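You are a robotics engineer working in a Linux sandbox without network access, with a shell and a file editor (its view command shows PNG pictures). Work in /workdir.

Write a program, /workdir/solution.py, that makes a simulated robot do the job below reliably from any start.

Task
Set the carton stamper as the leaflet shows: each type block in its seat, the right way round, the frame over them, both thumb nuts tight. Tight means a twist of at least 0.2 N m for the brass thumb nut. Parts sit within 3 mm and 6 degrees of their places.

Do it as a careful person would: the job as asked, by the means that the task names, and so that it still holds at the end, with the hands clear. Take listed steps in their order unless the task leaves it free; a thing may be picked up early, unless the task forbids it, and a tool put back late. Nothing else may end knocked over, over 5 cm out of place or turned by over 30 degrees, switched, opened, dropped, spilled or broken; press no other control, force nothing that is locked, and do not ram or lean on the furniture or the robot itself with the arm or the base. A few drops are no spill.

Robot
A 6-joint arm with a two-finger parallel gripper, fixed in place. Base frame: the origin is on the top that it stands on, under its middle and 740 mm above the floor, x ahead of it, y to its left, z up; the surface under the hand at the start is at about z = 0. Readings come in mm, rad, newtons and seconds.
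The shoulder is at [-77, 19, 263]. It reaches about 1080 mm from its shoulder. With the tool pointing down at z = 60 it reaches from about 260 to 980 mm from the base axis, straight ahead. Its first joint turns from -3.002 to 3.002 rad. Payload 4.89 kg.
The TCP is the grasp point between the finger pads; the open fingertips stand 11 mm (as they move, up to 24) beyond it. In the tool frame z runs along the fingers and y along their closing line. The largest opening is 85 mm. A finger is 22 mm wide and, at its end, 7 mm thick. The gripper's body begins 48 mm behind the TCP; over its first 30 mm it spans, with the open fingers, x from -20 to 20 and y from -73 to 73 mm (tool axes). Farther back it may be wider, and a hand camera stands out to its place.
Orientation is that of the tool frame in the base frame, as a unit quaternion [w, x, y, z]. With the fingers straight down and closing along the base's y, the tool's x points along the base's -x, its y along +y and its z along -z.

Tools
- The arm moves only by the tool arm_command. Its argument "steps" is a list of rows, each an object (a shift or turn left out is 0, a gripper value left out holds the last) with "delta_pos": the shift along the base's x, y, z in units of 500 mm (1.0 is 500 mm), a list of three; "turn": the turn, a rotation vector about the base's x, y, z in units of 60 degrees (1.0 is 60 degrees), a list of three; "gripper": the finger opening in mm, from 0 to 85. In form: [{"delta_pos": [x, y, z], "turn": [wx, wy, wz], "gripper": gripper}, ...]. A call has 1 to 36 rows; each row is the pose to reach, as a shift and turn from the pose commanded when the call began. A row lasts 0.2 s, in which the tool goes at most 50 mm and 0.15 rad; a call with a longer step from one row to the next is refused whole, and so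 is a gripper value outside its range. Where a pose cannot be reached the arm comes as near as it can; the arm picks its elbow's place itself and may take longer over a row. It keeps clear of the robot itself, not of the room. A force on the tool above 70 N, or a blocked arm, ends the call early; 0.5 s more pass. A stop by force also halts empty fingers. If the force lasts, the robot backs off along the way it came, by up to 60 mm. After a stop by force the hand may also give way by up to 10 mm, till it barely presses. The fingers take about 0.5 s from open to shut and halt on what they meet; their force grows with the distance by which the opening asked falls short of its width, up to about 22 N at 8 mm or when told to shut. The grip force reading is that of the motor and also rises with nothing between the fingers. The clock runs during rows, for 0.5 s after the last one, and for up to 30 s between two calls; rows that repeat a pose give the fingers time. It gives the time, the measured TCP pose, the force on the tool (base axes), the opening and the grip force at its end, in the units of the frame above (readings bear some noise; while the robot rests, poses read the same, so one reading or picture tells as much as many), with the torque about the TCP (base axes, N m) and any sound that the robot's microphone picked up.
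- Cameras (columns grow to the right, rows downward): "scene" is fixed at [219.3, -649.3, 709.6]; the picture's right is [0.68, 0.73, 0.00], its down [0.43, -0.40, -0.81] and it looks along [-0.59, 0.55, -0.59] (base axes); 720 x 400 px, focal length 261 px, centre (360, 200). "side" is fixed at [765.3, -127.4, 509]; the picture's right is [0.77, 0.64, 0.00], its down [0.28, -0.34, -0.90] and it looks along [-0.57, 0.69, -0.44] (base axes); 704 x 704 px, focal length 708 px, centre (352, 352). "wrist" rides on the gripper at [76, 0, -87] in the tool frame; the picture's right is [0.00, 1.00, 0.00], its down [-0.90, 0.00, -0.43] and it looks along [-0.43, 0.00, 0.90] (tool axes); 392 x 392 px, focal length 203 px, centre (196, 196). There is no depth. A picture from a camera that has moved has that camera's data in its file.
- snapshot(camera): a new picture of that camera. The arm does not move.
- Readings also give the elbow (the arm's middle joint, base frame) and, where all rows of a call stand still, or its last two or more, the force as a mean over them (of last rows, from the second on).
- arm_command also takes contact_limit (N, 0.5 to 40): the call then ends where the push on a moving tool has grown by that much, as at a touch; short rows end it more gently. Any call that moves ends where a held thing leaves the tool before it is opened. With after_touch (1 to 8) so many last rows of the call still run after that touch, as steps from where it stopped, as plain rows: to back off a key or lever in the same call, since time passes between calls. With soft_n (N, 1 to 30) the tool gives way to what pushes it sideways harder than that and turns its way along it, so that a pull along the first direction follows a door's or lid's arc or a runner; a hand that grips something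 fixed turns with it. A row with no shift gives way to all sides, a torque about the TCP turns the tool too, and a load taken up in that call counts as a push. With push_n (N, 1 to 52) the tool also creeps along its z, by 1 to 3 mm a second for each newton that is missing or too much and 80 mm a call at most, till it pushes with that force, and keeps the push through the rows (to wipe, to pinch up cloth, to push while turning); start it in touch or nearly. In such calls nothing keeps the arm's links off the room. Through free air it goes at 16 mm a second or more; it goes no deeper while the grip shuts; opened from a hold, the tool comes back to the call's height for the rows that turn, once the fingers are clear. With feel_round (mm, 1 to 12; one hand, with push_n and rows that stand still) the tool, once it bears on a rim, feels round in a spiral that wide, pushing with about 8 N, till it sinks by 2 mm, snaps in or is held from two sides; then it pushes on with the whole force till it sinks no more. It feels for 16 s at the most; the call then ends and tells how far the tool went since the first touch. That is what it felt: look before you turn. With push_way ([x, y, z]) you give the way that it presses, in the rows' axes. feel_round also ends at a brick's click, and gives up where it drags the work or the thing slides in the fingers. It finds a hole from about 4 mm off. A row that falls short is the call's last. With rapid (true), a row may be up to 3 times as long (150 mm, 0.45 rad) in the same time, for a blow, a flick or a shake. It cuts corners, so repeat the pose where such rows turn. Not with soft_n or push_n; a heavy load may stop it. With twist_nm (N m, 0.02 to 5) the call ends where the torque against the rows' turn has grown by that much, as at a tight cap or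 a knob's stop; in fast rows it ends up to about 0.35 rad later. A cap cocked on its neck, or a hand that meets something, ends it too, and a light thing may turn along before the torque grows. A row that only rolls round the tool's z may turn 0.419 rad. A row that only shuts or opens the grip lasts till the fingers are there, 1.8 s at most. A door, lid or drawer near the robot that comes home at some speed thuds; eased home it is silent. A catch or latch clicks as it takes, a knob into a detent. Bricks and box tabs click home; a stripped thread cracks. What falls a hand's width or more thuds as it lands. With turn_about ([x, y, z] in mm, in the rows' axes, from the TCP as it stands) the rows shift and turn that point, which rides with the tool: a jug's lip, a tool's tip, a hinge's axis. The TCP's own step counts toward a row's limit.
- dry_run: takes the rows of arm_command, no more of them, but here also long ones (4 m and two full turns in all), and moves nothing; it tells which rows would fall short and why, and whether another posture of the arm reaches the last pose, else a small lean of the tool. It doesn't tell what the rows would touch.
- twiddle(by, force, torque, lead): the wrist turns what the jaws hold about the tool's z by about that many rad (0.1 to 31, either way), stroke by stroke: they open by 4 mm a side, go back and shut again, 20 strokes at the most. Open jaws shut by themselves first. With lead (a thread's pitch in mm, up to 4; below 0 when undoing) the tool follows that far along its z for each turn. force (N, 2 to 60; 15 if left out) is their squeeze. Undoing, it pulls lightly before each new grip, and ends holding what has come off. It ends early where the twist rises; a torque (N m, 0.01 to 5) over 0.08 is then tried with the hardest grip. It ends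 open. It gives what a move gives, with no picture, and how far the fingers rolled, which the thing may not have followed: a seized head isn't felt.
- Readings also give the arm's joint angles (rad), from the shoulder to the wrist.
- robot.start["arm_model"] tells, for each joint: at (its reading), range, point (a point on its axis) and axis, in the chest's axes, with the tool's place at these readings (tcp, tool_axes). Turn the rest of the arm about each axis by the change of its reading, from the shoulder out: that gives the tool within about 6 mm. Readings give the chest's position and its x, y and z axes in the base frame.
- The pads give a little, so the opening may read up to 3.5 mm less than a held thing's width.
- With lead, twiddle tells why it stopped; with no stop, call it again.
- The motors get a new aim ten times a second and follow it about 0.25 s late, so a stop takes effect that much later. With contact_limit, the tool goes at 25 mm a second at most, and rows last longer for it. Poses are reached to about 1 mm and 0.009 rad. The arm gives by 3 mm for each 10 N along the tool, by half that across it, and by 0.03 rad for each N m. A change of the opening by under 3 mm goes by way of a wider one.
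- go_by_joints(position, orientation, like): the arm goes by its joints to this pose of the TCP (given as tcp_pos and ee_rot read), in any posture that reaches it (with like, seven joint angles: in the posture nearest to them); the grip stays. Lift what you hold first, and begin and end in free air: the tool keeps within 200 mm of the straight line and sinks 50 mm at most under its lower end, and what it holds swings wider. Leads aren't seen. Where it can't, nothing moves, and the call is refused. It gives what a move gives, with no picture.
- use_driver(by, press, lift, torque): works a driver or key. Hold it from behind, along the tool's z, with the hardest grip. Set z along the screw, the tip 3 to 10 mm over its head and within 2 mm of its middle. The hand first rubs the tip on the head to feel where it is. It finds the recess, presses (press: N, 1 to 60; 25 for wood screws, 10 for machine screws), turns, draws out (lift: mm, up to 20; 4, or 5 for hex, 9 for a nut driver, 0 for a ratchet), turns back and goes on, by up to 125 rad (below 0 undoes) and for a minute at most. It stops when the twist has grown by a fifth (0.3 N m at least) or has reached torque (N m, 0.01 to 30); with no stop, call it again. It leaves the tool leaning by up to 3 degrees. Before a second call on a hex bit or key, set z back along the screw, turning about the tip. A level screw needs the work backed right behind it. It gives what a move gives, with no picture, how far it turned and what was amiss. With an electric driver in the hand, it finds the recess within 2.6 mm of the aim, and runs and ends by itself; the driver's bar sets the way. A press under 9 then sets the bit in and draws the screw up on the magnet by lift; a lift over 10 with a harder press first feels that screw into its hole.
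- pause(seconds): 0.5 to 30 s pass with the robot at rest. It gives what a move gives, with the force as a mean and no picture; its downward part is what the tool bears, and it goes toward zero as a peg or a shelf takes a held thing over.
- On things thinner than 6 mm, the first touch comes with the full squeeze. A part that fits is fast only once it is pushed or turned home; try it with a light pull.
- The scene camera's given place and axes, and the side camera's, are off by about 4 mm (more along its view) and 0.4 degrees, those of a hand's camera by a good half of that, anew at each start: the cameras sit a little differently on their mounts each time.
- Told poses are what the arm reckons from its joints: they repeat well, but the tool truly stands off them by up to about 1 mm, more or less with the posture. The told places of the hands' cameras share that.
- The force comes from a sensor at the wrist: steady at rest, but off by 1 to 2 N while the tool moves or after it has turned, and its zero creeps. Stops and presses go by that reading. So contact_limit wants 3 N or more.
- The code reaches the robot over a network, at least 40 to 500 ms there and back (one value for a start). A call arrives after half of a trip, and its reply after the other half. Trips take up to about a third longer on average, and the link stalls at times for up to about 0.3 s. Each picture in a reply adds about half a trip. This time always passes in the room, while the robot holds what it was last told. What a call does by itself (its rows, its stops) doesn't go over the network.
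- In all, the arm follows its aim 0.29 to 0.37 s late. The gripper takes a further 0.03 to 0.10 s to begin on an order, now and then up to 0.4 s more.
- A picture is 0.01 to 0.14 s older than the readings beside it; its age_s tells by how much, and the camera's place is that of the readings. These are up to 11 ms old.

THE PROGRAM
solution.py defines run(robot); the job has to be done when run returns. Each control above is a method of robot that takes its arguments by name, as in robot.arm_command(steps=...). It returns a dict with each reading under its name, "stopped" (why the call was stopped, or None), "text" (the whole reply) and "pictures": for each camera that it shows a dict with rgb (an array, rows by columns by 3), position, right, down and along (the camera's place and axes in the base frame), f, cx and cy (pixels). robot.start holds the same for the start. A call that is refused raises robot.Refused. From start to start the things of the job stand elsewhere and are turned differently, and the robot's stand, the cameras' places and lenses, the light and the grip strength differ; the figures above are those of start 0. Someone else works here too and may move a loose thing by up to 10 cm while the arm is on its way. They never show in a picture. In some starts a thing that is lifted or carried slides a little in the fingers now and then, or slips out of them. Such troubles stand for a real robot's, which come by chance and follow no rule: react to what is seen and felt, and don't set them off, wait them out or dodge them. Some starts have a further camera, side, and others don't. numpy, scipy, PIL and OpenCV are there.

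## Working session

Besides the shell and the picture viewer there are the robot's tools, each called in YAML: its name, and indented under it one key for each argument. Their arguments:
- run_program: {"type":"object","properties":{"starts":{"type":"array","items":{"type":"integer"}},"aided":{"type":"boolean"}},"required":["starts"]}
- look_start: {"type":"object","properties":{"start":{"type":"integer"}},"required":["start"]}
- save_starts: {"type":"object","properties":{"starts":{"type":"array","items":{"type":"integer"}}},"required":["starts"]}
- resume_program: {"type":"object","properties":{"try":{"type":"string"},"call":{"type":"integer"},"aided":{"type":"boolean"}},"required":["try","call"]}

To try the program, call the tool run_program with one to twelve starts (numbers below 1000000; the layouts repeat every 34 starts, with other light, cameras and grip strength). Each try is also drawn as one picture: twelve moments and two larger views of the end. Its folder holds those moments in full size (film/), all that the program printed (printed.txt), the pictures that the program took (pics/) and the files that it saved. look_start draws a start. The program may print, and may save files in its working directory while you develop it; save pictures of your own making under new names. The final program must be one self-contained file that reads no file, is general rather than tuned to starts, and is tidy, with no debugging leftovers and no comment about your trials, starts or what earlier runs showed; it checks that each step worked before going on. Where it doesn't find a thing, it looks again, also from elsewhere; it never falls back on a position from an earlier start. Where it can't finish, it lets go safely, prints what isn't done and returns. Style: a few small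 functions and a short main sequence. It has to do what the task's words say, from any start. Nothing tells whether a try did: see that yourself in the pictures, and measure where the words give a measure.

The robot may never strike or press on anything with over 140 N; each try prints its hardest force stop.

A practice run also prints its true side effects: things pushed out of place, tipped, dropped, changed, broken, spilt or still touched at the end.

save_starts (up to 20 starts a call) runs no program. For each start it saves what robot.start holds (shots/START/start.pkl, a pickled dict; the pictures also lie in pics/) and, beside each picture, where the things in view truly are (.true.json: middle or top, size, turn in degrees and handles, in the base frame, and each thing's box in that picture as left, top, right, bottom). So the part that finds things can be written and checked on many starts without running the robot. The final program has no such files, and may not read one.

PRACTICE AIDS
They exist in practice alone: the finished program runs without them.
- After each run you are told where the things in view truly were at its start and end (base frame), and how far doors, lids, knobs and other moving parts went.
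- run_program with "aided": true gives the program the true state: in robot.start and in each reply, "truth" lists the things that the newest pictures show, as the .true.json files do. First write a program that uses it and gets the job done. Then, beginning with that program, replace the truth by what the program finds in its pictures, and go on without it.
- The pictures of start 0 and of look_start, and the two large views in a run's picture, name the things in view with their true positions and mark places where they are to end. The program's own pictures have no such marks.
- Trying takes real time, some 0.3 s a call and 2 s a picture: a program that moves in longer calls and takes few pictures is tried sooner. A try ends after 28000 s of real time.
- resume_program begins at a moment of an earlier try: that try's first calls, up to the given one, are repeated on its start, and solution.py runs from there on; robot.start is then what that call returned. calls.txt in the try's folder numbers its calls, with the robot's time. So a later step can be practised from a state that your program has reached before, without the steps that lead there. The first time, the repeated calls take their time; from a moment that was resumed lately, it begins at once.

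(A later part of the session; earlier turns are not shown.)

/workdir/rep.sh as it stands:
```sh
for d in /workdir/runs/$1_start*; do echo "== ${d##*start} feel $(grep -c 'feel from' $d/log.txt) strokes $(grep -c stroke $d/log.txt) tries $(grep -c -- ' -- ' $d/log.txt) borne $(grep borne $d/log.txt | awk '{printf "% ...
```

run_program:
  starts: [6,14,11,24]
  aided: true

```text
start 6: the program ran to its end; ended at 1209 s after 906 calls; force stops 0; side effects: none; picture: runs/017_start6/film.png
truly, at the start (base frame, mm): steel stamp plate middle [371.0, 432.0, 19.0], turned -158.0 degrees; arrows block middle [116.0, 750.0, 21.0], turned 90.0 degrees; letter t block middle [248.0, 678.0, 21.0], turned 90.0 degrees; letter o block middle [181.0, 630.0, 21.0], turned 90.0 degrees; letter l block middle [182.0, 774.0, 21.0], turned 90.0 degrees; figure five block middle [400.0, 582.0, 16.0], turned -83.0 degrees; figure three block middle [182.0, 726.0, 21.0], turned 90.0 degrees; figure seven block middle [248.0, 774.0, 21.0], turned 90.0 degrees; figure two block middle [61.0, 465.0, 16.0], turned -124.0 degrees; figure four block middle [248.0, 726.0, 21.0], turned 90.0 degrees; silver clamping frame middle [162.0, 210.0, 27.0], turned 90.0 degrees; brass thumb nut middle [302.0, 159.0, 10.0], turned -10.0 degrees; brass thumb nut middle [292.0, 298.0, 15.0], turned 140.0 degrees; wooden parts board middle [200.0, 210.0, 9.0], turned 90.0 degrees
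truly, at the end (base frame, mm): steel stamp plate middle [371.0, 432.0, 19.0], turned -158.0 degrees; arrows block middle [421.0, 424.0, 28.0], turned -158.0 degrees; letter t block middle [381.0, 408.0, 28.0], turned -158.0 degrees; letter o block middle [353.0, 397.0, 28.0], turned -158.0 degrees; letter l block middle [327.0, 387.0, 28.0], turned -158.0 degrees; figure five block middle [415.0, 477.0, 28.0], turned -158.0 degrees; figure three block middle [388.0, 466.0, 28.0], turned -158.0 degrees; figure seven block middle [362.0, 456.0, 28.0], turned -158.0 degrees; figure two block middle [334.0, 445.0, 28.0], turned -158.0 degrees; figure four block middle [308.0, 434.0, 28.0], turned -158.0 degrees; silver clamping frame middle [372.0, 431.0, 30.0], turned 22.0 degrees; brass thumb nut middle [289.0, 399.0, 32.0], turned -99.0 degrees; brass thumb nut middle [454.0, 465.0, 32.0], turned 122.0 degrees; figure one block middle [182.0, 678.0, 21.0], turned 90.0 degrees; wooden parts board middle [200.0, 210.0, 9.0], turned 90.0 degrees; wooden type tray middle [182.0, 702.0, 6.0], turned 90.0 degrees

start 14: the program ran to its end; ended at 522 s after 430 calls; force stops 0; side effects: none; picture: runs/017_start14/film.png
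truly, at the start (base frame, mm): steel stamp plate middle [192.0, 451.0, 19.0], turned 1.0 degrees; arrows block middle [3.0, 740.0, 16.0], turned 72.0 degrees; letter t block middle [262.0, 672.0, 21.0], turned 90.0 degrees; letter o block middle [195.0, 625.0, 21.0], turned 90.0 degrees; letter l block middle [190.0, 775.0, 21.0], turned 75.0 degrees; figure five block middle [261.0, 624.0, 21.0], turned 90.0 degrees; figure three block middle [142.0, 709.0, 21.0], turned -58.0 degrees; figure seven block middle [262.0, 768.0, 21.0], turned 90.0 degrees; figure two block middle [103.0, 556.0, 16.0], turned 21.0 degrees; figure four block middle [262.0, 720.0, 21.0], turned 90.0 degrees; silver clamping frame middle [162.0, 210.0, 27.0], turned 90.0 degrees; brass thumb nut middle [338.0, 223.0, 7.0], turned 105.0 degrees; brass thumb nut middle [304.0, 339.0, 7.0], turned 160.0 degrees; figure one block middle [196.0, 673.0, 21.0], turned 90.0 degrees; wooden type tray middle [196.0, 697.0, 6.0], turned 90.0 degrees; carton stamper leaflet middle [-72.0, 471.0, 133.0], turned 91.0 degrees
truly, at the end (base frame, mm): steel stamp plate middle [192.0, 451.0, 19.0], turned 1.0 degrees; arrows block middle [148.0, 475.0, 28.0], turned 1.0 degrees; letter t block middle [192.0, 476.0, 28.0], turned 1.0 degrees; letter o block middle [221.0, 478.0, 28.0], turned -178.0 degrees; letter l block middle [250.0, 478.0, 28.0], turned 1.0 degrees; figure five block middle [261.0, 624.0, 21.0], turned 90.0 degrees; figure three block middle [142.0, 709.0, 21.0], turned -58.0 degrees; figure seven block middle [238.0, 883.0, 13.0], turned -92.0 degrees; figure two block middle [222.0, 425.0, 28.0], turned 1.0 degrees; figure four block middle [251.0, 426.0, 28.0], turned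 2.0 degrees; silver clamping frame middle [162.0, 210.0, 27.0], turned 90.0 degrees; brass thumb nut middle [338.0, 223.0, 7.0], turned 105.0 degrees; brass thumb nut middle [304.0, 339.0, 7.0], turned 160.0 degrees; figure one block middle [196.0, 673.0, 21.0], turned 90.0 degrees; wooden type tray middle [196.0, 697.0, 6.0], turned 90.0 degrees; thermal printer middle [190.0, 975.0, 68.0], turned 90.0 degrees
Stopped, as type block 7 was not found. Not done: type block 7, type block 3, type block 5, the frame, the first thumb nut, the second thumb nut.

start 11: the program ran to its end; ended at 487 s after 314 calls; force stops 0; side effects: none; picture: runs/017_start11/film.png
truly, at the start (base frame, mm): steel stamp plate middle [350.0, 455.0, 19.0], turned 3.0 degrees; arrows block middle [118.0, 765.0, 21.0], turned -179.0 degrees; letter t block middle [256.0, 664.0, 21.0], turned 90.0 degrees; letter o block middle [206.0, 571.0, 16.0], turned -92.0 degrees; letter l block middle [190.0, 771.0, 21.0], turned 91.0 degrees; figure five block middle [340.0, 591.0, 16.0], turned -82.0 degrees; figure three block middle [190.0, 712.0, 21.0], turned 90.0 degrees; figure seven block middle [256.0, 760.0, 21.0], turned 90.0 degrees; figure two block middle [135.0, 523.0, 16.0], turned -9.0 degrees; figure four block middle [256.0, 712.0, 21.0], turned 90.0 degrees; silver clamping frame middle [162.0, 210.0, 27.0], turned 90.0 degrees; brass thumb nut middle [393.0, 266.0, 7.0], turned -21.0 degrees; brass thumb nut middle [302.0, 315.0, 10.0], turned 109.0 degrees; figure one block middle [190.0, 664.0, 21.0], turned 90.0 degrees; wooden type tray middle [190.0, 688.0, 6.0], turned 90.0 degrees; carton stamper leaflet middle [-50.0, 406.0, 133.0],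 turned 95.0 degrees
truly, at the end (base frame, mm): steel stamp plate middle [350.0, 455.0, 19.0], turned 3.0 degrees; arrows block middle [118.0, 765.0, 21.0], turned -179.0 degrees; letter t block middle [256.0, 664.0, 21.0], turned 90.0 degrees; letter o block middle [306.0, 482.0, 28.0], turned -16.0 degrees; letter l block middle [407.0, 484.0, 28.0], turned 3.0 degrees; figure five block middle [340.0, 591.0, 16.0], turned -82.0 degrees; figure three block middle [190.0, 712.0, 21.0], turned 90.0 degrees; figure seven block middle [256.0, 760.0, 21.0], turned 90.0 degrees; figure two block middle [135.0, 523.0, 16.0], turned -9.0 degrees; figure four block middle [256.0, 712.0, 21.0], turned 90.0 degrees; silver clamping frame middle [162.0, 210.0, 27.0], turned 90.0 degrees; brass thumb nut middle [393.0, 266.0, 7.0], turned -21.0 degrees; brass thumb nut middle [302.0, 315.0, 10.0], turned 109.0 degrees; figure one block middle [190.0, 664.0, 21.0], turned 90.0 degrees; wooden type tray middle [190.0, 688.0, 6.0], turned 90.0 degrees; wooden parts board middle [200.0, 210.0, 9.0], turned 90.0 degrees
Stopped, as type block O was not found. Not done: type block O, type block T, type block arrows, type block 4, type block 2, type block 7, type block 3, type block 5, the frame, the first thumb nut, the second thumb nut.

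start 24: the program ran to its end; ended at 1294 s after 908 calls; force stops 0; side effects: none; picture: runs/017_start24/film.png
truly, at the start (base frame, mm): steel stamp plate middle [246.0, 456.0, 19.0], turned -36.0 degrees; arrows block middle [122.0, 736.0, 21.0], turned 90.0 degrees; letter t block middle [268.0, 665.0, 21.0], turned -143.0 degrees; letter o block middle [188.0, 616.0, 21.0], turned 90.0 degrees; letter l block middle [188.0, 760.0, 21.0], turned 90.0 degrees; figure five block middle [376.0, 613.0, 16.0], turned 97.0 degrees; figure three block middle [188.0, 712.0, 21.0], turned 90.0 degrees; figure seven block middle [447.0, 706.0, 16.0], turned 168.0 degrees; figure two block middle [122.0, 616.0, 21.0], turned 90.0 degrees; figure four block middle [254.0, 712.0, 21.0], turned 90.0 degrees; silver clamping frame middle [159.0, 207.0, 27.0], turned 84.0 degrees; brass thumb nut middle [274.0, 98.0, 15.0], turned -94.0 degrees; brass thumb nut middle [266.0, 265.0, 15.0], turned -96.0 degrees
truly, at the end (base frame, mm): steel stamp plate middle [245.0, 456.0, 19.0], turned -36.0 degrees; arrows block middle [226.0, 503.0, 28.0], turned -36.0 degrees; letter t block middle [260.0, 477.0, 28.0], turned -36.0 degrees; letter o block middle [284.0, 459.0, 28.0], turned -36.0 degrees; letter l block middle [307.0, 443.0, 28.0], turned -36.0 degrees; figure five block middle [183.0, 470.0, 28.0], turned -36.0 degrees; figure three block middle [206.0, 452.0, 28.0], turned -36.0 degrees; figure seven block middle [230.0, 436.0, 28.0], turned -37.0 degrees; figure two block middle [253.0, 419.0, 28.0], turned -36.0 degrees; figure four block middle [276.0, 402.0, 28.0], turned -36.0 degrees; silver clamping frame middle [245.0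, 457.0, 30.0], turned 144.0 degrees; brass thumb nut middle [173.0, 509.0, 32.0], turned 98.0 degrees; brass thumb nut middle [317.0, 404.0, 32.0], turned 158.0 degrees; figure one block middle [188.0, 664.0, 21.0], turned 90.0 degrees; wooden type tray middle [188.0, 688.0, 6.0], turned 90.0 degrees; carton stamper leaflet middle [-80.0, 375.0, 133.0], turned 84.0 degrees
```

```bash
cd /workdir; sh rep.sh 017; grep -B8 borne runs/017_start6/log.txt | cut -c1-90; grep -hE ' (plate|slide|check|inserted|feel) ' runs/017_start6/log.txt | cut -d' ' -f3- | tr -s ' ' | sed 's/ p[-0-9.]* r[-0-9.]*//' | tr '\n' '|' | sed 's/|plate/\nplate/g'
```

```text
== 11 feel 0 strokes 0 tries 3 borne  left 
171s v28 !! slipped type block O [369.9 458.2 115.1] y0.3 p0.2 r-180.0
211s v37 !! sides O 0.39 [294.3 485.5 33. ] y-99.0 p46.1 r94.8
284s v49 !! sides O 0.38 [295.2 485.7 32.7] y-102.5 p-46.3 r113.0
379s v66 !! sides O 0.37 [295.2 484.2 33.1] y-96.3 p39.3 r112.4
470s v83 !! sides O 0.41 [294.5 485.4 32.8] y90.5 p-48.5 r-104.9
== 14 feel 4 strokes 0 tries 9 borne  left 
240s v38 !! set aside [369.6 454.1 37.9] y141.3 p-10.9 r-179.8
391s v59 !! slipped type block 7 [260. 762.9 114.4] y-91.0 p0.2 r180.0
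416s v66 !! sides 7 0.74 [265.8 628.4 38.2] y124.9 p39.6 r-47.6
== 24 feel 5 strokes 98 tries 18 borne 0.31 0.30  left 5.99 
228s v38 !! not taken -0.27 0.00
450s v65 !! set aside [372.7 535.3 39. ] y145.3 p0.2 r-179.7
985s v111 !! set aside [368. 537.2 30.2] y-34.6 p-10.7 r180.0
== 6 feel 1 strokes 98 tries 19 borne 0.39 0.37  left 6.49 
254s v41 !! set aside [449.6 318.5 39.1] y-54.9 p-0.0 r-179.6
442s v68 !! set aside [446.6 321.5 40.8] y-54.7 p-10.2 r179.8
645s v97 !! set aside [447.1 320.4 27.9] y125.6 p7.4 r179.7
903s v106   pull 0.16 24.20
904s v106   pull 0.19 24.20
905s v106   pull 0.23 24.20
906s v106   pull 0.24 24.20
907s v106   pull 0.24 24.20
908s v106   pull 0.22 24.20
908s v106   pull 0.25 24.20
910s v106   pull 0.36 24.60
911s v106   borne 0.39
--
1184s v122   pull 0.17 24.20
1185s v122   pull 0.18 24.20
1186s v122   pull 0.23 24.20
1187s v122   pull 0.24 24.20
1188s v122   pull 0.23 24.20
1189s v122   pull 0.25 24.20
1190s v122   pull 0.25 24.20
1190s v122   pull 0.32 24.60
1192s v122   borne 0.37
plate [-0. -0.2 0. ] y-0.0 0.73|slide 0.14 0.86|inserted [-0.1 -0.2 -0.3] y-0.0|check L [-0. -0.3 0.3] y0.6
plate [0.1 0.2 0. ] y0.1 0.73|slide 0.65 0.83|feel from [ 0. 0.6 -3.6] y-0.2|inserted [-1. -0.3 0.2] y0.3|check O [ 0.5 -0.6 0.1] y-1.1
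plate [-0.3 -0. 0. ] y-0.0 0.73|slide 0.52 0.85|inserted [-0.1 -0.3 0.5] y-0.1|check T [-0.5 -0.3 0.5] y0.0
plate [0.3 0.3 0. ] y-0.1 0.75|slide -0.24 0.92|inserted [ 0.3 -0.1 -1.1] y-0.2|check arrows [-0.2 0.1 0.5] y-0.0
plate [-0.4 -0.2 0. ] y-0.0 0.73|slide -0.09 0.92|inserted [-0.1 -0.4 -0.6] y-0.1|check 4 [-0.2 0.4 0.2] y0.2
plate [0.3 0.2 0. ] y0.1 0.73|slide -0.28 0.86|inserted [-0.3 0.1 -0.3] y0.2|check 2 [ 0.1 -0.2 0.3] y0.4
plate [-0.1 -0.5 0. ] y-0.1 0.71|slide 1.03 0.84|inserted [-0.4 0.3 1.1] y-0.3|check 7 [ 0.3 0.2 -0.2] y1.4
plate [0. 0.3 0. ] y0.0 0.73|slide -0.11 0.89|inserted [-0. 0.1 -0.6] y0.2|check 7 [ 0. -0.2 0.8] y0.5
plate [0.1 0. 0. ] y0.0 0.73|slide -0.39 0.89|inserted [ 0.1 0.2 -0.4] y-0.3|check 3 [ 0.1 0. -0. ] y0.9
plate [ 0.1 -0.1 0. ] y-0.0 0.72|slide -0.11 0.88|inserted [-0.1 -0.4 -0.7] y-0.0|check 5 [-0.3 0.2 0.6] y0.2
plate [-0.3 0.2 0. ] y-0.0 0.75
plate [-0. -0.3 0. ] y0.1 0.72|inserted [ 0.1 0.2 -0.4] y0.1
plate [-0. -0.1 0. ] y-0.1 0.73
plate [0.1 0.1 0. ] y0.2 0.73
plate [-0. -0. 0.] y-0.1 0.71|inserted [-0.2 -0.2 -1.2] y-0.1
plate [0. 0.2 0. ] y-0.2 0.72
plate [-0.1 0.1 0. ] y0.1 0.73|
```

```bash
cd /workdir && ls && wc -l src/*.py debug.py && cat src/a_geom.py src/b_edges.py
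```

```text
__pycache__
avg.pkl
base.py
debug.py
dv.py
ed.py
exp.py
mk.sh
mont.py
mount0.pkl
mounts.pkl
old
pics
proto.py
proto_common.py
rep.sh
runs
shots
solution.py
src
start0
t1.py
t10.py
t11.py
t12.py
t13.py
t14.py
t15.py
t2.py
t3.py
t4.py
t5.py
t6.py
t7.py
t8.py
t9.py
tools_list.py
v
  239 src/a_geom.py
   58 src/b_edges.py
   74 src/c_parts.py
  124 src/m_arm.py
  250 src/n_bench.py
  298 src/p_job.py
   37 debug.py
 1080 total
"""Sets the carton stamper: nine type blocks in their seats, the frame over them, two thumb nuts tight.

Lengths are in mm and poses are 4 x 4 matrices in the base frame. Only the wrist camera is used.
"""
from contextlib import suppress
from itertools import chain, islice, product

import cv2
import numpy as np
from numpy.linalg import inv, norm
from scipy import ndimage
from scipy.spatial.transform import Rotation

DEG = np.pi / 180

# How far a fit may shift and turn a pose: within its plane, also in height, and in all ways.
FLAT, UPRIGHT, FREE = [3, 3, 0, 0, 0, 0.1], [3, 3, 4, 0, 0, 0.1], [3, 3, 4, 0.3, 0.3, 0.2]


# ---------------------------------------------------------------- geometry

def nudge(six):
    """The pose of a shift and a rotation vector."""
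    out = np.eye(4)
    out[:3, :3] = cv2.Rodrigues(np.array(six[3:], float))[0]
    out[:3, 3] = six[:3]
    return out


def pose(x=0.0, y=0.0, z=0.0, yaw=0.0):
    return nudge([x, y, z, 0, 0, yaw])


def raised(place, by):
    return pose(z=by) @ place


def apply(place, points):
    return np.asarray(points, float) @ place[:3, :3].T + place[:3, 3]


def yaw_of(place):
    """The turn of a pose's y axis, which for the hand is the closing line."""
    return np.arctan2(-place[0, 1], place[1, 1])


def tilt_of(place):
    return np.arccos(np.clip(place[2, 2], -1, 1))


def bearing(point):
    return np.arctan2(point[1], point[0])


def rotation_vector(place):
    return Rotation.from_matrix(place[:3, :3]).as_rotvec()


def apart(one, other):
    """The distance and the angle between two poses."""
    return norm(one[:3, 3] - other[:3, 3]), norm(rotation_vector(inv(one) @ other))


def wrap(angle):
    return (angle + np.pi) % (2 * np.pi) - np.pi


def grid(half_x, half_y, step, z=0.0):
    """Level points round the origin; columns run along x and rows along y."""
    x, y = np.meshgrid(*(step * np.arange(-round(h / step), round(h / step) + 1.0) for h in (half_x, half_y)))
    return np.dstack([x, y, np.full_like(x, z)])


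def solve(residuals, spread, start=None, scale=0.5, rounds=4):
    """Robust least squares for small parameters, each expected within its spread (0: fixed)."""
    spread = np.asarray(spread, float)
    free = np.diag(spread)[spread > 0]
    x = np.zeros(len(free)) if start is None else start[spread > 0] / spread[spread > 0]
    for _ in range(rounds):
        error = residuals(x @ free)
        slope = np.array([residuals(x @ free + row / 20) - residuals(x @ free - row / 20) for row in free]) * 10
        weighted = slope / (scale ** 2 + error ** 2)
        x -= np.linalg.solve(weighted @ slope.T + np.eye(len(x)), weighted @ error + x)
    return x @ free


def best(fits):
    """Of some results that end with their match, the one that matches best."""
    return max(fits, key=lambda fit: fit[-1], default=(None, 0.0))


# ---------------------------------------------------------------- pictures

def redness(rgb):
    return rgb @ np.float32([1, -2, 1]) / 100


def bright_red(rgb):
    """Red type from afar, where it blurs with its pale face; the dark wood counts for little."""
    red, green, blue = cv2.split(rgb)
    excess = red + blue - green * np.percentile((red + blue) / (green + 1), 30)
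    return np.minimum(excess, 2 * (red - green)).clip(0) * red / np.percentile(red, 80) ** 2


def yellowness(rgb):
    return np.log((rgb[..., :2].min(-1) + 30) / (rgb[..., 2] + 30))


def blueness(rgb):
    return np.log((rgb[..., 2] + 30) / (rgb[..., 0] + 30))


def brass(rgb):
    excess = rgb[..., 1] - rgb[..., 2]
    return np.tanh((excess - np.percentile(excess, 85)).clip(0) / 70)


def printed_paper(rgb):
    pale = ndimage.gaussian_filter(rgb.min(-1) / (rgb.max(-1) + 30), 0.7).clip(0.58)
    paper = ndimage.grey_closing(pale, 13)
    return 3 * (paper + ndimage.grey_closing(paper - pale, 41))


def sample(image, pixels, how=cv2.INTER_LINEAR):
    flat = np.clip(pixels, -9, 9999).reshape(-1, pixels.shape[-2], 2).astype(np.float32)
    return cv2.remap(image, flat, None, how).reshape(pixels.shape[:-1] + image.shape[2:])


class View:
    """A wrist picture with its camera's pose; `clear` marks the pixels that nothing hides."""

    def __init__(self, picture, hand, opening, mount):
        self.rgb = picture["rgb"].astype(np.float32)
        self.told = pose(*picture["position"])
        axes = np.column_stack([picture[k] for k in ("right", "down", "along")])
        self.told[:3, :3] = Rotation.from_matrix(axes).as_matrix()
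        self.camera, self.hand = self.told @ mount, hand
        self.focal, self.centre = picture["f"], np.array([picture["cx"], picture["cy"]]) - 0.5
        self.clear = np.zeros(self.rgb.shape[:2], np.float32)
        self.clear[2:int(self.centre[1] + self.focal / 3), 2:-2] = 1
        reach = np.interp(opening, [28, 44, 60, 85], [25, 23, 20, 12])
        for side in (-1, 1):
            finger = [(x, side * (opening / 2 + y), z) for x in (-13, 13) for y in (-1, 17) for z in (-30, reach)]
            outline = cv2.convexHull(self.project(apply(hand, finger)).round().astype(np.int32))
            cv2.fillConvexPoly(self.clear, outline, 0)

    def project(self, points):
        local = apply(inv(self.camera), points)
        return self.centre + self.focal * local[..., :2] / np.maximum(local[..., 2:], 1)

    def hide(self, place, half_x, half_y):
        """Leaves out the pixels that show a rectangle."""
        camera = inv(place) @ self.camera
        pixels = np.dstack(np.indices(self.clear.shape)[::-1])
        rays = np.insert((pixels - self.centre) / self.focal, 2, 1, axis=-1) @ camera[:3, :3].T
        depth = -camera[2, 3] / (rays[..., 2] + 1e-9)
        hits = abs(camera[:3, 3] + rays * depth[..., None])
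        self.clear[(depth > 0) & (hits[..., 0] < half_x) & (hits[..., 1] < half_y)] = 0


def mosaic(views, cue, points):
    """A cue at points in the room, as a mean over the views that show them; near views count most."""
    total, count = 1e-4 * np.median(cue(views[0].rgb)), 1e-4
    for view in views:
        pixels = view.project(points)
        weight = sample(view.clear, pixels) * (400 / norm(points - view.camera[:3, 3], axis=-1)) ** 6
        total, count = total + weight * sample(cue(view.rgb), pixels), count + weight
    return total / count


def peaks(points, strength, size, least):
    found = (strength == ndimage.maximum_filter(strength, size)) & (strength > least)
    return list(points[found][np.argsort(-strength[found])])


def spots(views, cue, centre, half, least):
    """Places round a centre, and at its height, where a cue stands out; the strongest first."""
    points = centre + grid(half, half, 2)
    shown = ndimage.gaussian_filter(mosaic(views, cue, points), 2.5)
    return peaks(points, ndimage.white_tophat(shown, 20), 19, least)


class Pattern:
    """What a thing looks like: points on and round it, and how strongly a cue shows at each."""

    def __init__(self, cue, points, values, noise):
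        self.cue, self.noise = cue, noise
        self.points, self.values = points.reshape(-1, 3), values.ravel().astype(np.float32)

    def correlation(self, shown, seen=slice(None)):
        wanted = self.values[seen] - self.values[seen].mean()
        wanted /= len(wanted) * wanted.std() + 1e-6
        return np.tensordot(wanted, shown, 1) / np.sqrt(shown.var(0) + self.noise ** 2)

    def search(self, views, centre, half, step, turns=36):
        """The upright pose within `half` of a centre that matches best, and how well (up to 1)."""
        levels, level = np.unique(self.points[:, 2], return_inverse=True)
        places = centre + grid(half, half, step)
        rim = int(norm(self.points[:, :2], axis=1).max() / step) + 1
        wide = (len(places) // 2 + rim) * step
        maps = np.float32(mosaic(views, self.cue, centre + [grid(wide, wide, step, z) for z in levels]))
        windows = np.lib.stride_tricks.sliding_window_view(maps, places.shape[:2], axis=(1, 2))
        yaws = np.arange(turns) * 2 * np.pi / turns
        cells = [rim + (apply(pose(yaw=yaw), self.points) / step).round().astype(int) for yaw in yaws]
        scores = np.array([self.correlation(windows[level, cell[:, 1], cell[:, 0]]) for cell in cells])
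        turn, row, column = np.unravel_index(scores.argmax(), scores.shape)
        return pose(*places[row, column], yaws[turn]), scores.max()

    def fit(self, views, place, spread):
        """Refines a pose. Gives it, and how well the views match it."""
        seen = [(v, self.cue(v.rgb), sample(v.clear, v.project(apply(place, self.points))) > 0.99) for v in views]
        seen = [entry for entry in seen if entry[2].mean() > 0.4]
        if not seen:
            return place, 0.0

        def shown(change):
            points = apply(place @ nudge(change), self.points)
            return [(sample(image, view.project(points[mask])), mask) for view, image, mask in seen]

        def level(values):
            return (values - values.mean()) / (values.std() + 1e-6)
        change = solve(lambda c: np.concatenate([level(s) - level(self.values[m]) for s, m in shown(c)]),
                       spread, scale=2, rounds=8)
        return place @ nudge(change), np.mean([self.correlation(*entry) for entry in shown(change)])

    def tumble(self, views, centre):
        """The best pose of any tilt that has the middle of the coloured part at a centre."""
        turns = Rotation.from_euler("ZYZ", np.mgrid[0:360:20, 15:116:20, 0:360:18].reshape(3, -1).T, True).as_matrix()
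        for sight in (view.camera[:3, 3] - centre for view in views):
            turns = turns[turns[:, :, 2] @ sight > 0.2 * norm(sight)]
        places = np.tile(np.eye(4), (len(turns), 1, 1))
        places[:, :3, :3] = turns
        places[:, :3, 3] = centre - turns @ self.points[self.values > 0.5].mean(0)
        points = np.stack([apply(place, self.points) for place in places], axis=1)
        scores = sum(self.correlation(sample(self.cue(view.rgb), view.project(points))) for view in views)
        place, _ = best(self.fit(views, place, FREE) for place in places[np.argsort(-scores)[:8]])
        return self.fit(views, place, FREE)


# ---------------------------------------------------------------- edges

def rectangle(half_x, half_y, top, wall, y0=0.0, sense=1):
    """Points along the top edges of a box (sense 1) or a window (-1): place, outward normal, wall height."""
    rows = []
    for s in (-1, 1):
        rows += [(x, y0 + s * half_y, top, 0, s * sense, 0, wall) for x in np.arange(3 - half_x, half_x - 2, 4)]
        rows += [(s * half_x, y0 + y, top, s * sense, 0, 0, wall) for y in np.arange(3 - half_y, half_y - 2, 2)]
    return np.array(rows, float)


def circle(radius, top, wall, x0=0.0, sense=1, count=16):
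    return np.array([(x0 + radius * np.cos(a), radius * np.sin(a), top, sense * np.cos(a), sense * np.sin(a), 0, wall)
                     for a in np.arange(count) * 2 * np.pi / count])


def match_edges(view, place, model, reach, cue):
    """For the model's points: where, across its edge, the picture has its steepest step."""
    points, outward = model[:, :3].copy(), model[:, 3:6]
    facing = (((inv(place) @ view.camera)[:3, 3] - points) * outward).sum(1) > 0
    points[facing, 2] -= model[facing, 6]
    pixels = view.project(apply(place, points))
    along = view.project(apply(place, points + np.cross([0, 0, 1], outward))) - pixels
    along /= norm(along, axis=1, keepdims=True) + 1e-9
    across = along[:, ::-1] * [-1, 1]
    offsets = np.arange(-reach - 1, reach + 1.1, 0.25)
    line = pixels[:, None] + offsets[:, None] * across[:, None]
    profile = np.mean([sample(view.rgb, line + k * along[:, None], cv2.INTER_CUBIC) for k in (-1, 0, 1)], axis=0)
    slope = 4 * ndimage.gaussian_filter1d(profile, 2.5, axis=1, order=1, mode="nearest")
    step = norm(slope, axis=2) / 1.7 if cue is None else slope @ cue
    best = (step * np.exp(-(offsets / (reach + 1)) ** 2))[:, 1:-1].argmax(1) + 1
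    a, b, c = (step[np.arange(len(best)), best + k] for k in (-1, 0, 1))
    offset = offsets[best] + np.clip(0.125 * (c - a) / np.maximum(2 * b - a - c, 1e-3), -1, 1)
    seen = sample(view.clear, line).min(1) > 0.99
    return points[seen], (pixels + offset[:, None] * across)[seen], across[seen], b[seen] > 5, outward[seen]


def edge_errors(views, matches, place):
    """How many pixels each point of a model lies off its edge; many where none was found."""
    return np.concatenate([np.where(found, ((view.project(apply(place, points)) - pixels) * across).sum(1), 99)
                           for view, (points, pixels, across, found, _) in zip(views, matches)])


def edge_share(views, matches, place):
    """The share of the visible edges that fit: of the long sides or of the ends, whichever is less."""
    sides = np.vstack([match[-1] for match in matches])[:, :2] ** 2
    return min((abs(edge_errors(views, matches, place)) < 1) @ sides / (sides.sum(0) + 3))


def fit_edges(views, place, model, spread, cue=None, reaches=(8, 4, 2)):
    """Refines a pose by a model's edges. Gives the pose and the share of them that fit."""
    change = np.zeros(6)
    for reach in reaches:
        matches = [match_edges(view, place @ nudge(change), model, reach, cue) for view in views]
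        change = solve(lambda c: edge_errors(views, matches, place @ nudge(c)), spread, change, reach / 4)
    return place @ nudge(change), edge_share(views, matches, place @ nudge(change))
```

```bash
cd /workdir && cat src/c_parts.py src/m_arm.py
```

```text
# ---------------------------------------------------------------- the parts

# The leaflet's seats in its order, in the plate's frame (yellow strip towards -y, type upright towards +y).
SEATS = {"L": (58, 26), "O": (29, 26), "T": (0, 26), "arrows": (-43.5, 26),
         "4": (58, -26), "2": (29, -26), "7": (0, -26), "3": (-29, -26), "5": (-58, -26)}
STUDS = (89, -89)
TWIST = 0.26  # N m that a nut must bear: the 0.2 asked for, and a margin for the sensor's noise

# Heights over the table of the parts' tops on the plate.
SEATED_FACE, SEATED_FRAME, STARTED_NUT, SEATED_NUT = 43, 25.5, 44, 38.3

# Outlines of the mirrored type, in quarters of a millimetre.
OUTLINES = {
    "L": "26,42 10,42 10,-26 -26,-26 -26,-42 26,-42",
    "O": "0,42 14,39 26,30 33,16 36,0 33,-16 26,-30 14,-39 0,-42 -14,-39 -26,-30 -33,-16 -36,0 -33,16 -26,30 -14,39"
         "/0,26 11,23 19,13 22,0 19,-13 11,-23 0,-26 -11,-23 -19,-13 -22,0 -19,13 -11,23",
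    "T": "-35,42 -35,26 -8,26 -8,-42 8,-42 8,26 35,26 35,42",
    "arrows": "44,44 12,4 32,4 32,-36 56,-36 56,4 76,4/-44,44 -12,4 -32,4 -32,-36 -56,-36 -56,4 -76,4",
    "4": "-12,42 -20,42 -20,-2 -28,-2 -28,-16 -20,-16 -20,-42 -4,-42 -4,-16 28,-16 28,-8/-4,11 6,-2 -4,-2",
    "2": "26,34 16,41 6,42 -4,40 -12,35 -18,26 -21,16 -18,2 -3,-26 -26,-26 -26,-42 30,-42 3,-5 -4,9 -3,19 4,25 "
         "14,25 26,13",
    "7": "-27,42 9,-43 23,-37 -3,26 27,26 27,42",
    "3": "21,37 12,41 0,42 -12,37 -19,28 -21,16 -15,1 -21,-8 -22,-20 -15,-35 -4,-41 8,-42 22,-36 22,-18 12,-25 2,-26 "
         "-5,-20 -4,-11 9,-6 9,9 -3,14 -4,20 2,25 12,26 21,21",
    "5": "-20,42 -20,26 3,26 3,12 -11,8 -20,-1 -24,-11 -23,-24 -18,-33 -8,-40 4,-42 16,-40 24,-35 24,-18 12,-26 0,-25 "
         "-7,-20 -8,-11 0,-4 19,-4 19,42",
    "1": "-8,42 -8,-42 8,-42 8,42",
}


def type_pattern(outline):
    """The face of a type block; its origin is the middle of the face."""
    rings = [np.int32([point.split(",") for point in ring.split()]) for ring in outline.split("/")]
    drawn = cv2.fillPoly(np.zeros((241, 481), np.float32), [2 * ring + (240, 120) for ring in rings], 1)
    points = grid(24 if rings[0].max() > 50 else 10.4, 12, 0.8)
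    return Pattern(redness, points, sample(ndimage.gaussian_filter(drawn, 5), 8 * points[..., :2] + (240, 120)), 0.08)


def box_pattern(cue, half_x, half_y, step, place, hollow=np.inf):
    """A rectangle that shows a cue more strongly than a band round it."""
    points = grid(half_x + 2 * step, half_y + 2 * step, step)
    depth = ([half_x, half_y] - abs(points[..., :2])).min(-1)
    return Pattern(cue, apply(place, points[depth < hollow]), np.clip(depth[depth < hollow] / step, -0.5, 0.5), 0.1)


def frame_pattern():
    """The clamping frame with its two windows; its origin is the middle of its top."""
    points = grid(110, 60, 5)
    x, y = abs(points[..., 0]), abs(points[..., 1])
    return Pattern(blueness, points, (x < 103) & (y < 52) & ((x > 72.5) | (abs(y - 26) > 14.75)), 0.1)


def nut_pattern(boss):
    """A side of a thumb nut's head, with the hole's mouth standing out by the boss."""
    points = grid(17, 17, 0.8)
    points = points[norm(points, axis=-1) < 17]
    radius = norm(points, axis=-1)
    points[radius < 7, 2] = boss
    return Pattern(brass, points, np.clip(np.minimum(13 - radius, radius - 3), -0.75, 0.75), 0.03)


TYPE = {name: type_pattern(outline) for name, outline in OUTLINES.items()}
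SHEET = nudge([0, -27, 133, 62.5 * DEG, 0, 0])
LEAFLET = box_pattern(printed_paper, 210, 150, 20, SHEET, hollow=65)
PLATE = box_pattern(blueness, 105, 62, 10, pose(z=12))
PLATE_EDGES = rectangle(105, 62, 12, 12)
OFF_STEEL = np.array([1, 0, -0.6])
NUT, NUT_UNDERSIDE = nut_pattern(0), nut_pattern(4)
FRAME = frame_pattern()
FRAME_EDGES = np.vstack([[row for row in rectangle(103, 50, 0, 0) if abs(row[0]) > 34],
                         *(rectangle(72.5, 14.75, 0, 0, y, -1) for y in (26, -26)),
                         *(circle(3.5, 0, 0, x, -1) for x in STUDS)])


# ---------------------------------------------------------------- the arm

# Balls (tool x, y, z and radius) that enclose the hand, its camera and the wrist.
HAND = np.array([(0, 0, 0, 38), (0, 45, -55, 35), (0, -45, -55, 35), (72, 0, -95, 35), (-55, 0, -95, 35),
                 (0, 0, -160, 55), (0, 0, -240, 65)])
LEANS = DEG * np.array([0, 11, -11, 22, -22, 33, -33])
FINGERTIP = 24


class Unfinished(Exception):
    """The job cannot be carried on."""


class Slipped(Exception):
    """A held part has left the fingers."""


def downward(x, y, z, yaw, lean=0.0):
    """A hand pose with the fingers down, leaning about their closing line."""
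    return pose(x, y, z, yaw) @ nudge([0, 0, 0, 0, np.pi + lean, 0])


def lean_of(up, yaw):
    """The lean of a hand at this yaw whose fingers point against a direction."""
    return np.arctan2(up[0] * np.cos(yaw) + up[1] * np.sin(yaw), up[2])


class Arm:
    def __init__(self, robot):
        self.robot, self.leaflet, self.bulk, self.held = robot, None, HAND, 0
        self.note(robot.start)
        self.aim = self.hand

    def note(self, reply):
        self.hand = pose(*reply["tcp_pos"])
        self.hand[:3, :3] = Rotation.from_quat(np.roll(reply["ee_rot"], -1)).as_matrix()
        self.opening, self.wrist, self.twist = reply["grip_width"], reply["joint angles"][-1], reply["ft_torque"][2]
        return reply

    def wrist_angle(self, hand):
        """The last joint's angle at a hand pose."""
        def swing(place):
            centre = apply(place, [0, 0, -242]) - [60, 0, 0]
            return bearing(centre) - np.arcsin(min(1, 134 / norm(centre[:2]))) - yaw_of(place)
        return wrap(self.wrist + swing(hand) - swing(self.hand))

    def between(self, start, goal):
        """The straight way between two poses, turning as the wrist allows: its function and its turn."""
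        turn = wrap(yaw_of(goal) - yaw_of(start))
        turn += 2 * np.pi * round((self.wrist_angle(start) - self.wrist_angle(goal) - turn) / (2 * np.pi))
        tilt = rotation_vector(pose(yaw=-turn) @ goal @ inv(start))

        def at(t):
            place = pose(yaw=turn * t) @ nudge([0, 0, 0, *tilt * t]) @ start
            place[:3, 3] = start[:3, 3] + t * (goal[:3, 3] - start[:3, 3])
            return place
        return at, np.hypot(turn, norm(tilt))

    def clear(self, hand):
        """Whether the hand and its load keep off the leaflet and its stand."""
        if self.leaflet is None:
            return True
        x, y, z = apply(inv(self.leaflet) @ hand, self.bulk[:, :3]).T
        front = apply(inv(self.leaflet @ SHEET) @ hand, self.bulk[:, :3])[:, 2]
        gap = np.hypot((abs(x) - 210).clip(0), np.max([front, y - 96, z - 267], axis=0).clip(0))
        return (gap > self.bulk[:, 3] + 5).all()

    def rows(self, poses):
        return [{"delta_pos": ((p[:3, 3] - self.aim[:3, 3]) / 500).tolist(),
                 "turn": (rotation_vector(p @ inv(self.aim)) / (60 * DEG)).tolist()} for p in poses]

    def can_reach(self, *goals):
        if not all(abs(self.wrist_angle(goal)) < 2.9 and self.clear(goal) for goal in goals):
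            return False
        way = [self.between(*leg)[0](t / 3) for leg in zip((self.aim, *goals), goals) for t in (1, 2, 3)]
        return "would fall short" not in self.robot.dry_run(steps=self.rows(way))

    def send(self, poses, grips=(), **options):
        """One call with a row for each pose. Tells whether it ran to its end."""
        rows = self.rows(poses)
        for row, opening in zip(rows, grips):
            row["gripper"] = float(opening)
        reply = self.note(self.robot.arm_command(steps=rows, **options))
        arrived = not reply["stopped"] and "out of reach" not in reply["text"]
        self.aim = poses[-1] if arrived and "push_n" not in options else self.hand
        if self.opening < self.held / 2 and self.held:
            self.held, self.bulk = 0, HAND
            raise Slipped
        return arrived

    def move(self, goal, step=48.0, **options):
        """Goes straight to a pose, starting and ending gently."""
        at, turn = self.between(self.aim, goal)
        count = 1.5 * max(norm(goal[:3, 3] - self.aim[:3, 3]), 335 * turn) / step
        legs = int(count // 33) + 1
        ease = np.linspace(0, 1, int(count / legs) + 2)[1:]
        ease = ease ** 2 * (3 - 2 * ease)
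        return count < 0.002 or all(self.send([at((leg + t) / legs) for t in ease], **options) for leg in range(legs))

    def travel(self, goal):
        """Goes up, across and down to a pose in free air; higher if something is in the way."""
        step = 48 if self.bulk is HAND else 20
        for extra in (0, 60, 150, 300):
            height = max(self.aim[2, 3], goal[2, 3] + extra)
            start, end = (raised(place, height - place[2, 3]) for place in (self.aim, goal))
            way = map(self.between(start, end)[0], np.linspace(0.04, 1, 25))
            if all(map(self.clear, way)) and all(self.move(place, step) for place in (start, end, goal)):
                return
        raise Unfinished("the arm's way is blocked")

    def touch(self, goal, force=4):
        """Creeps towards a pose and stops at a touch. Gives the height left to go."""
        self.move(goal, 7, contact_limit=force)
        return self.hand[2, 3] - goal[2, 3]

    def lift(self, by, step=30.0):
        return self.move(raised(self.aim, by), step)

    def grip(self, opening):
        self.held, self.bulk = 0, HAND
        self.send([self.aim], [opening])
        return self.opening
```

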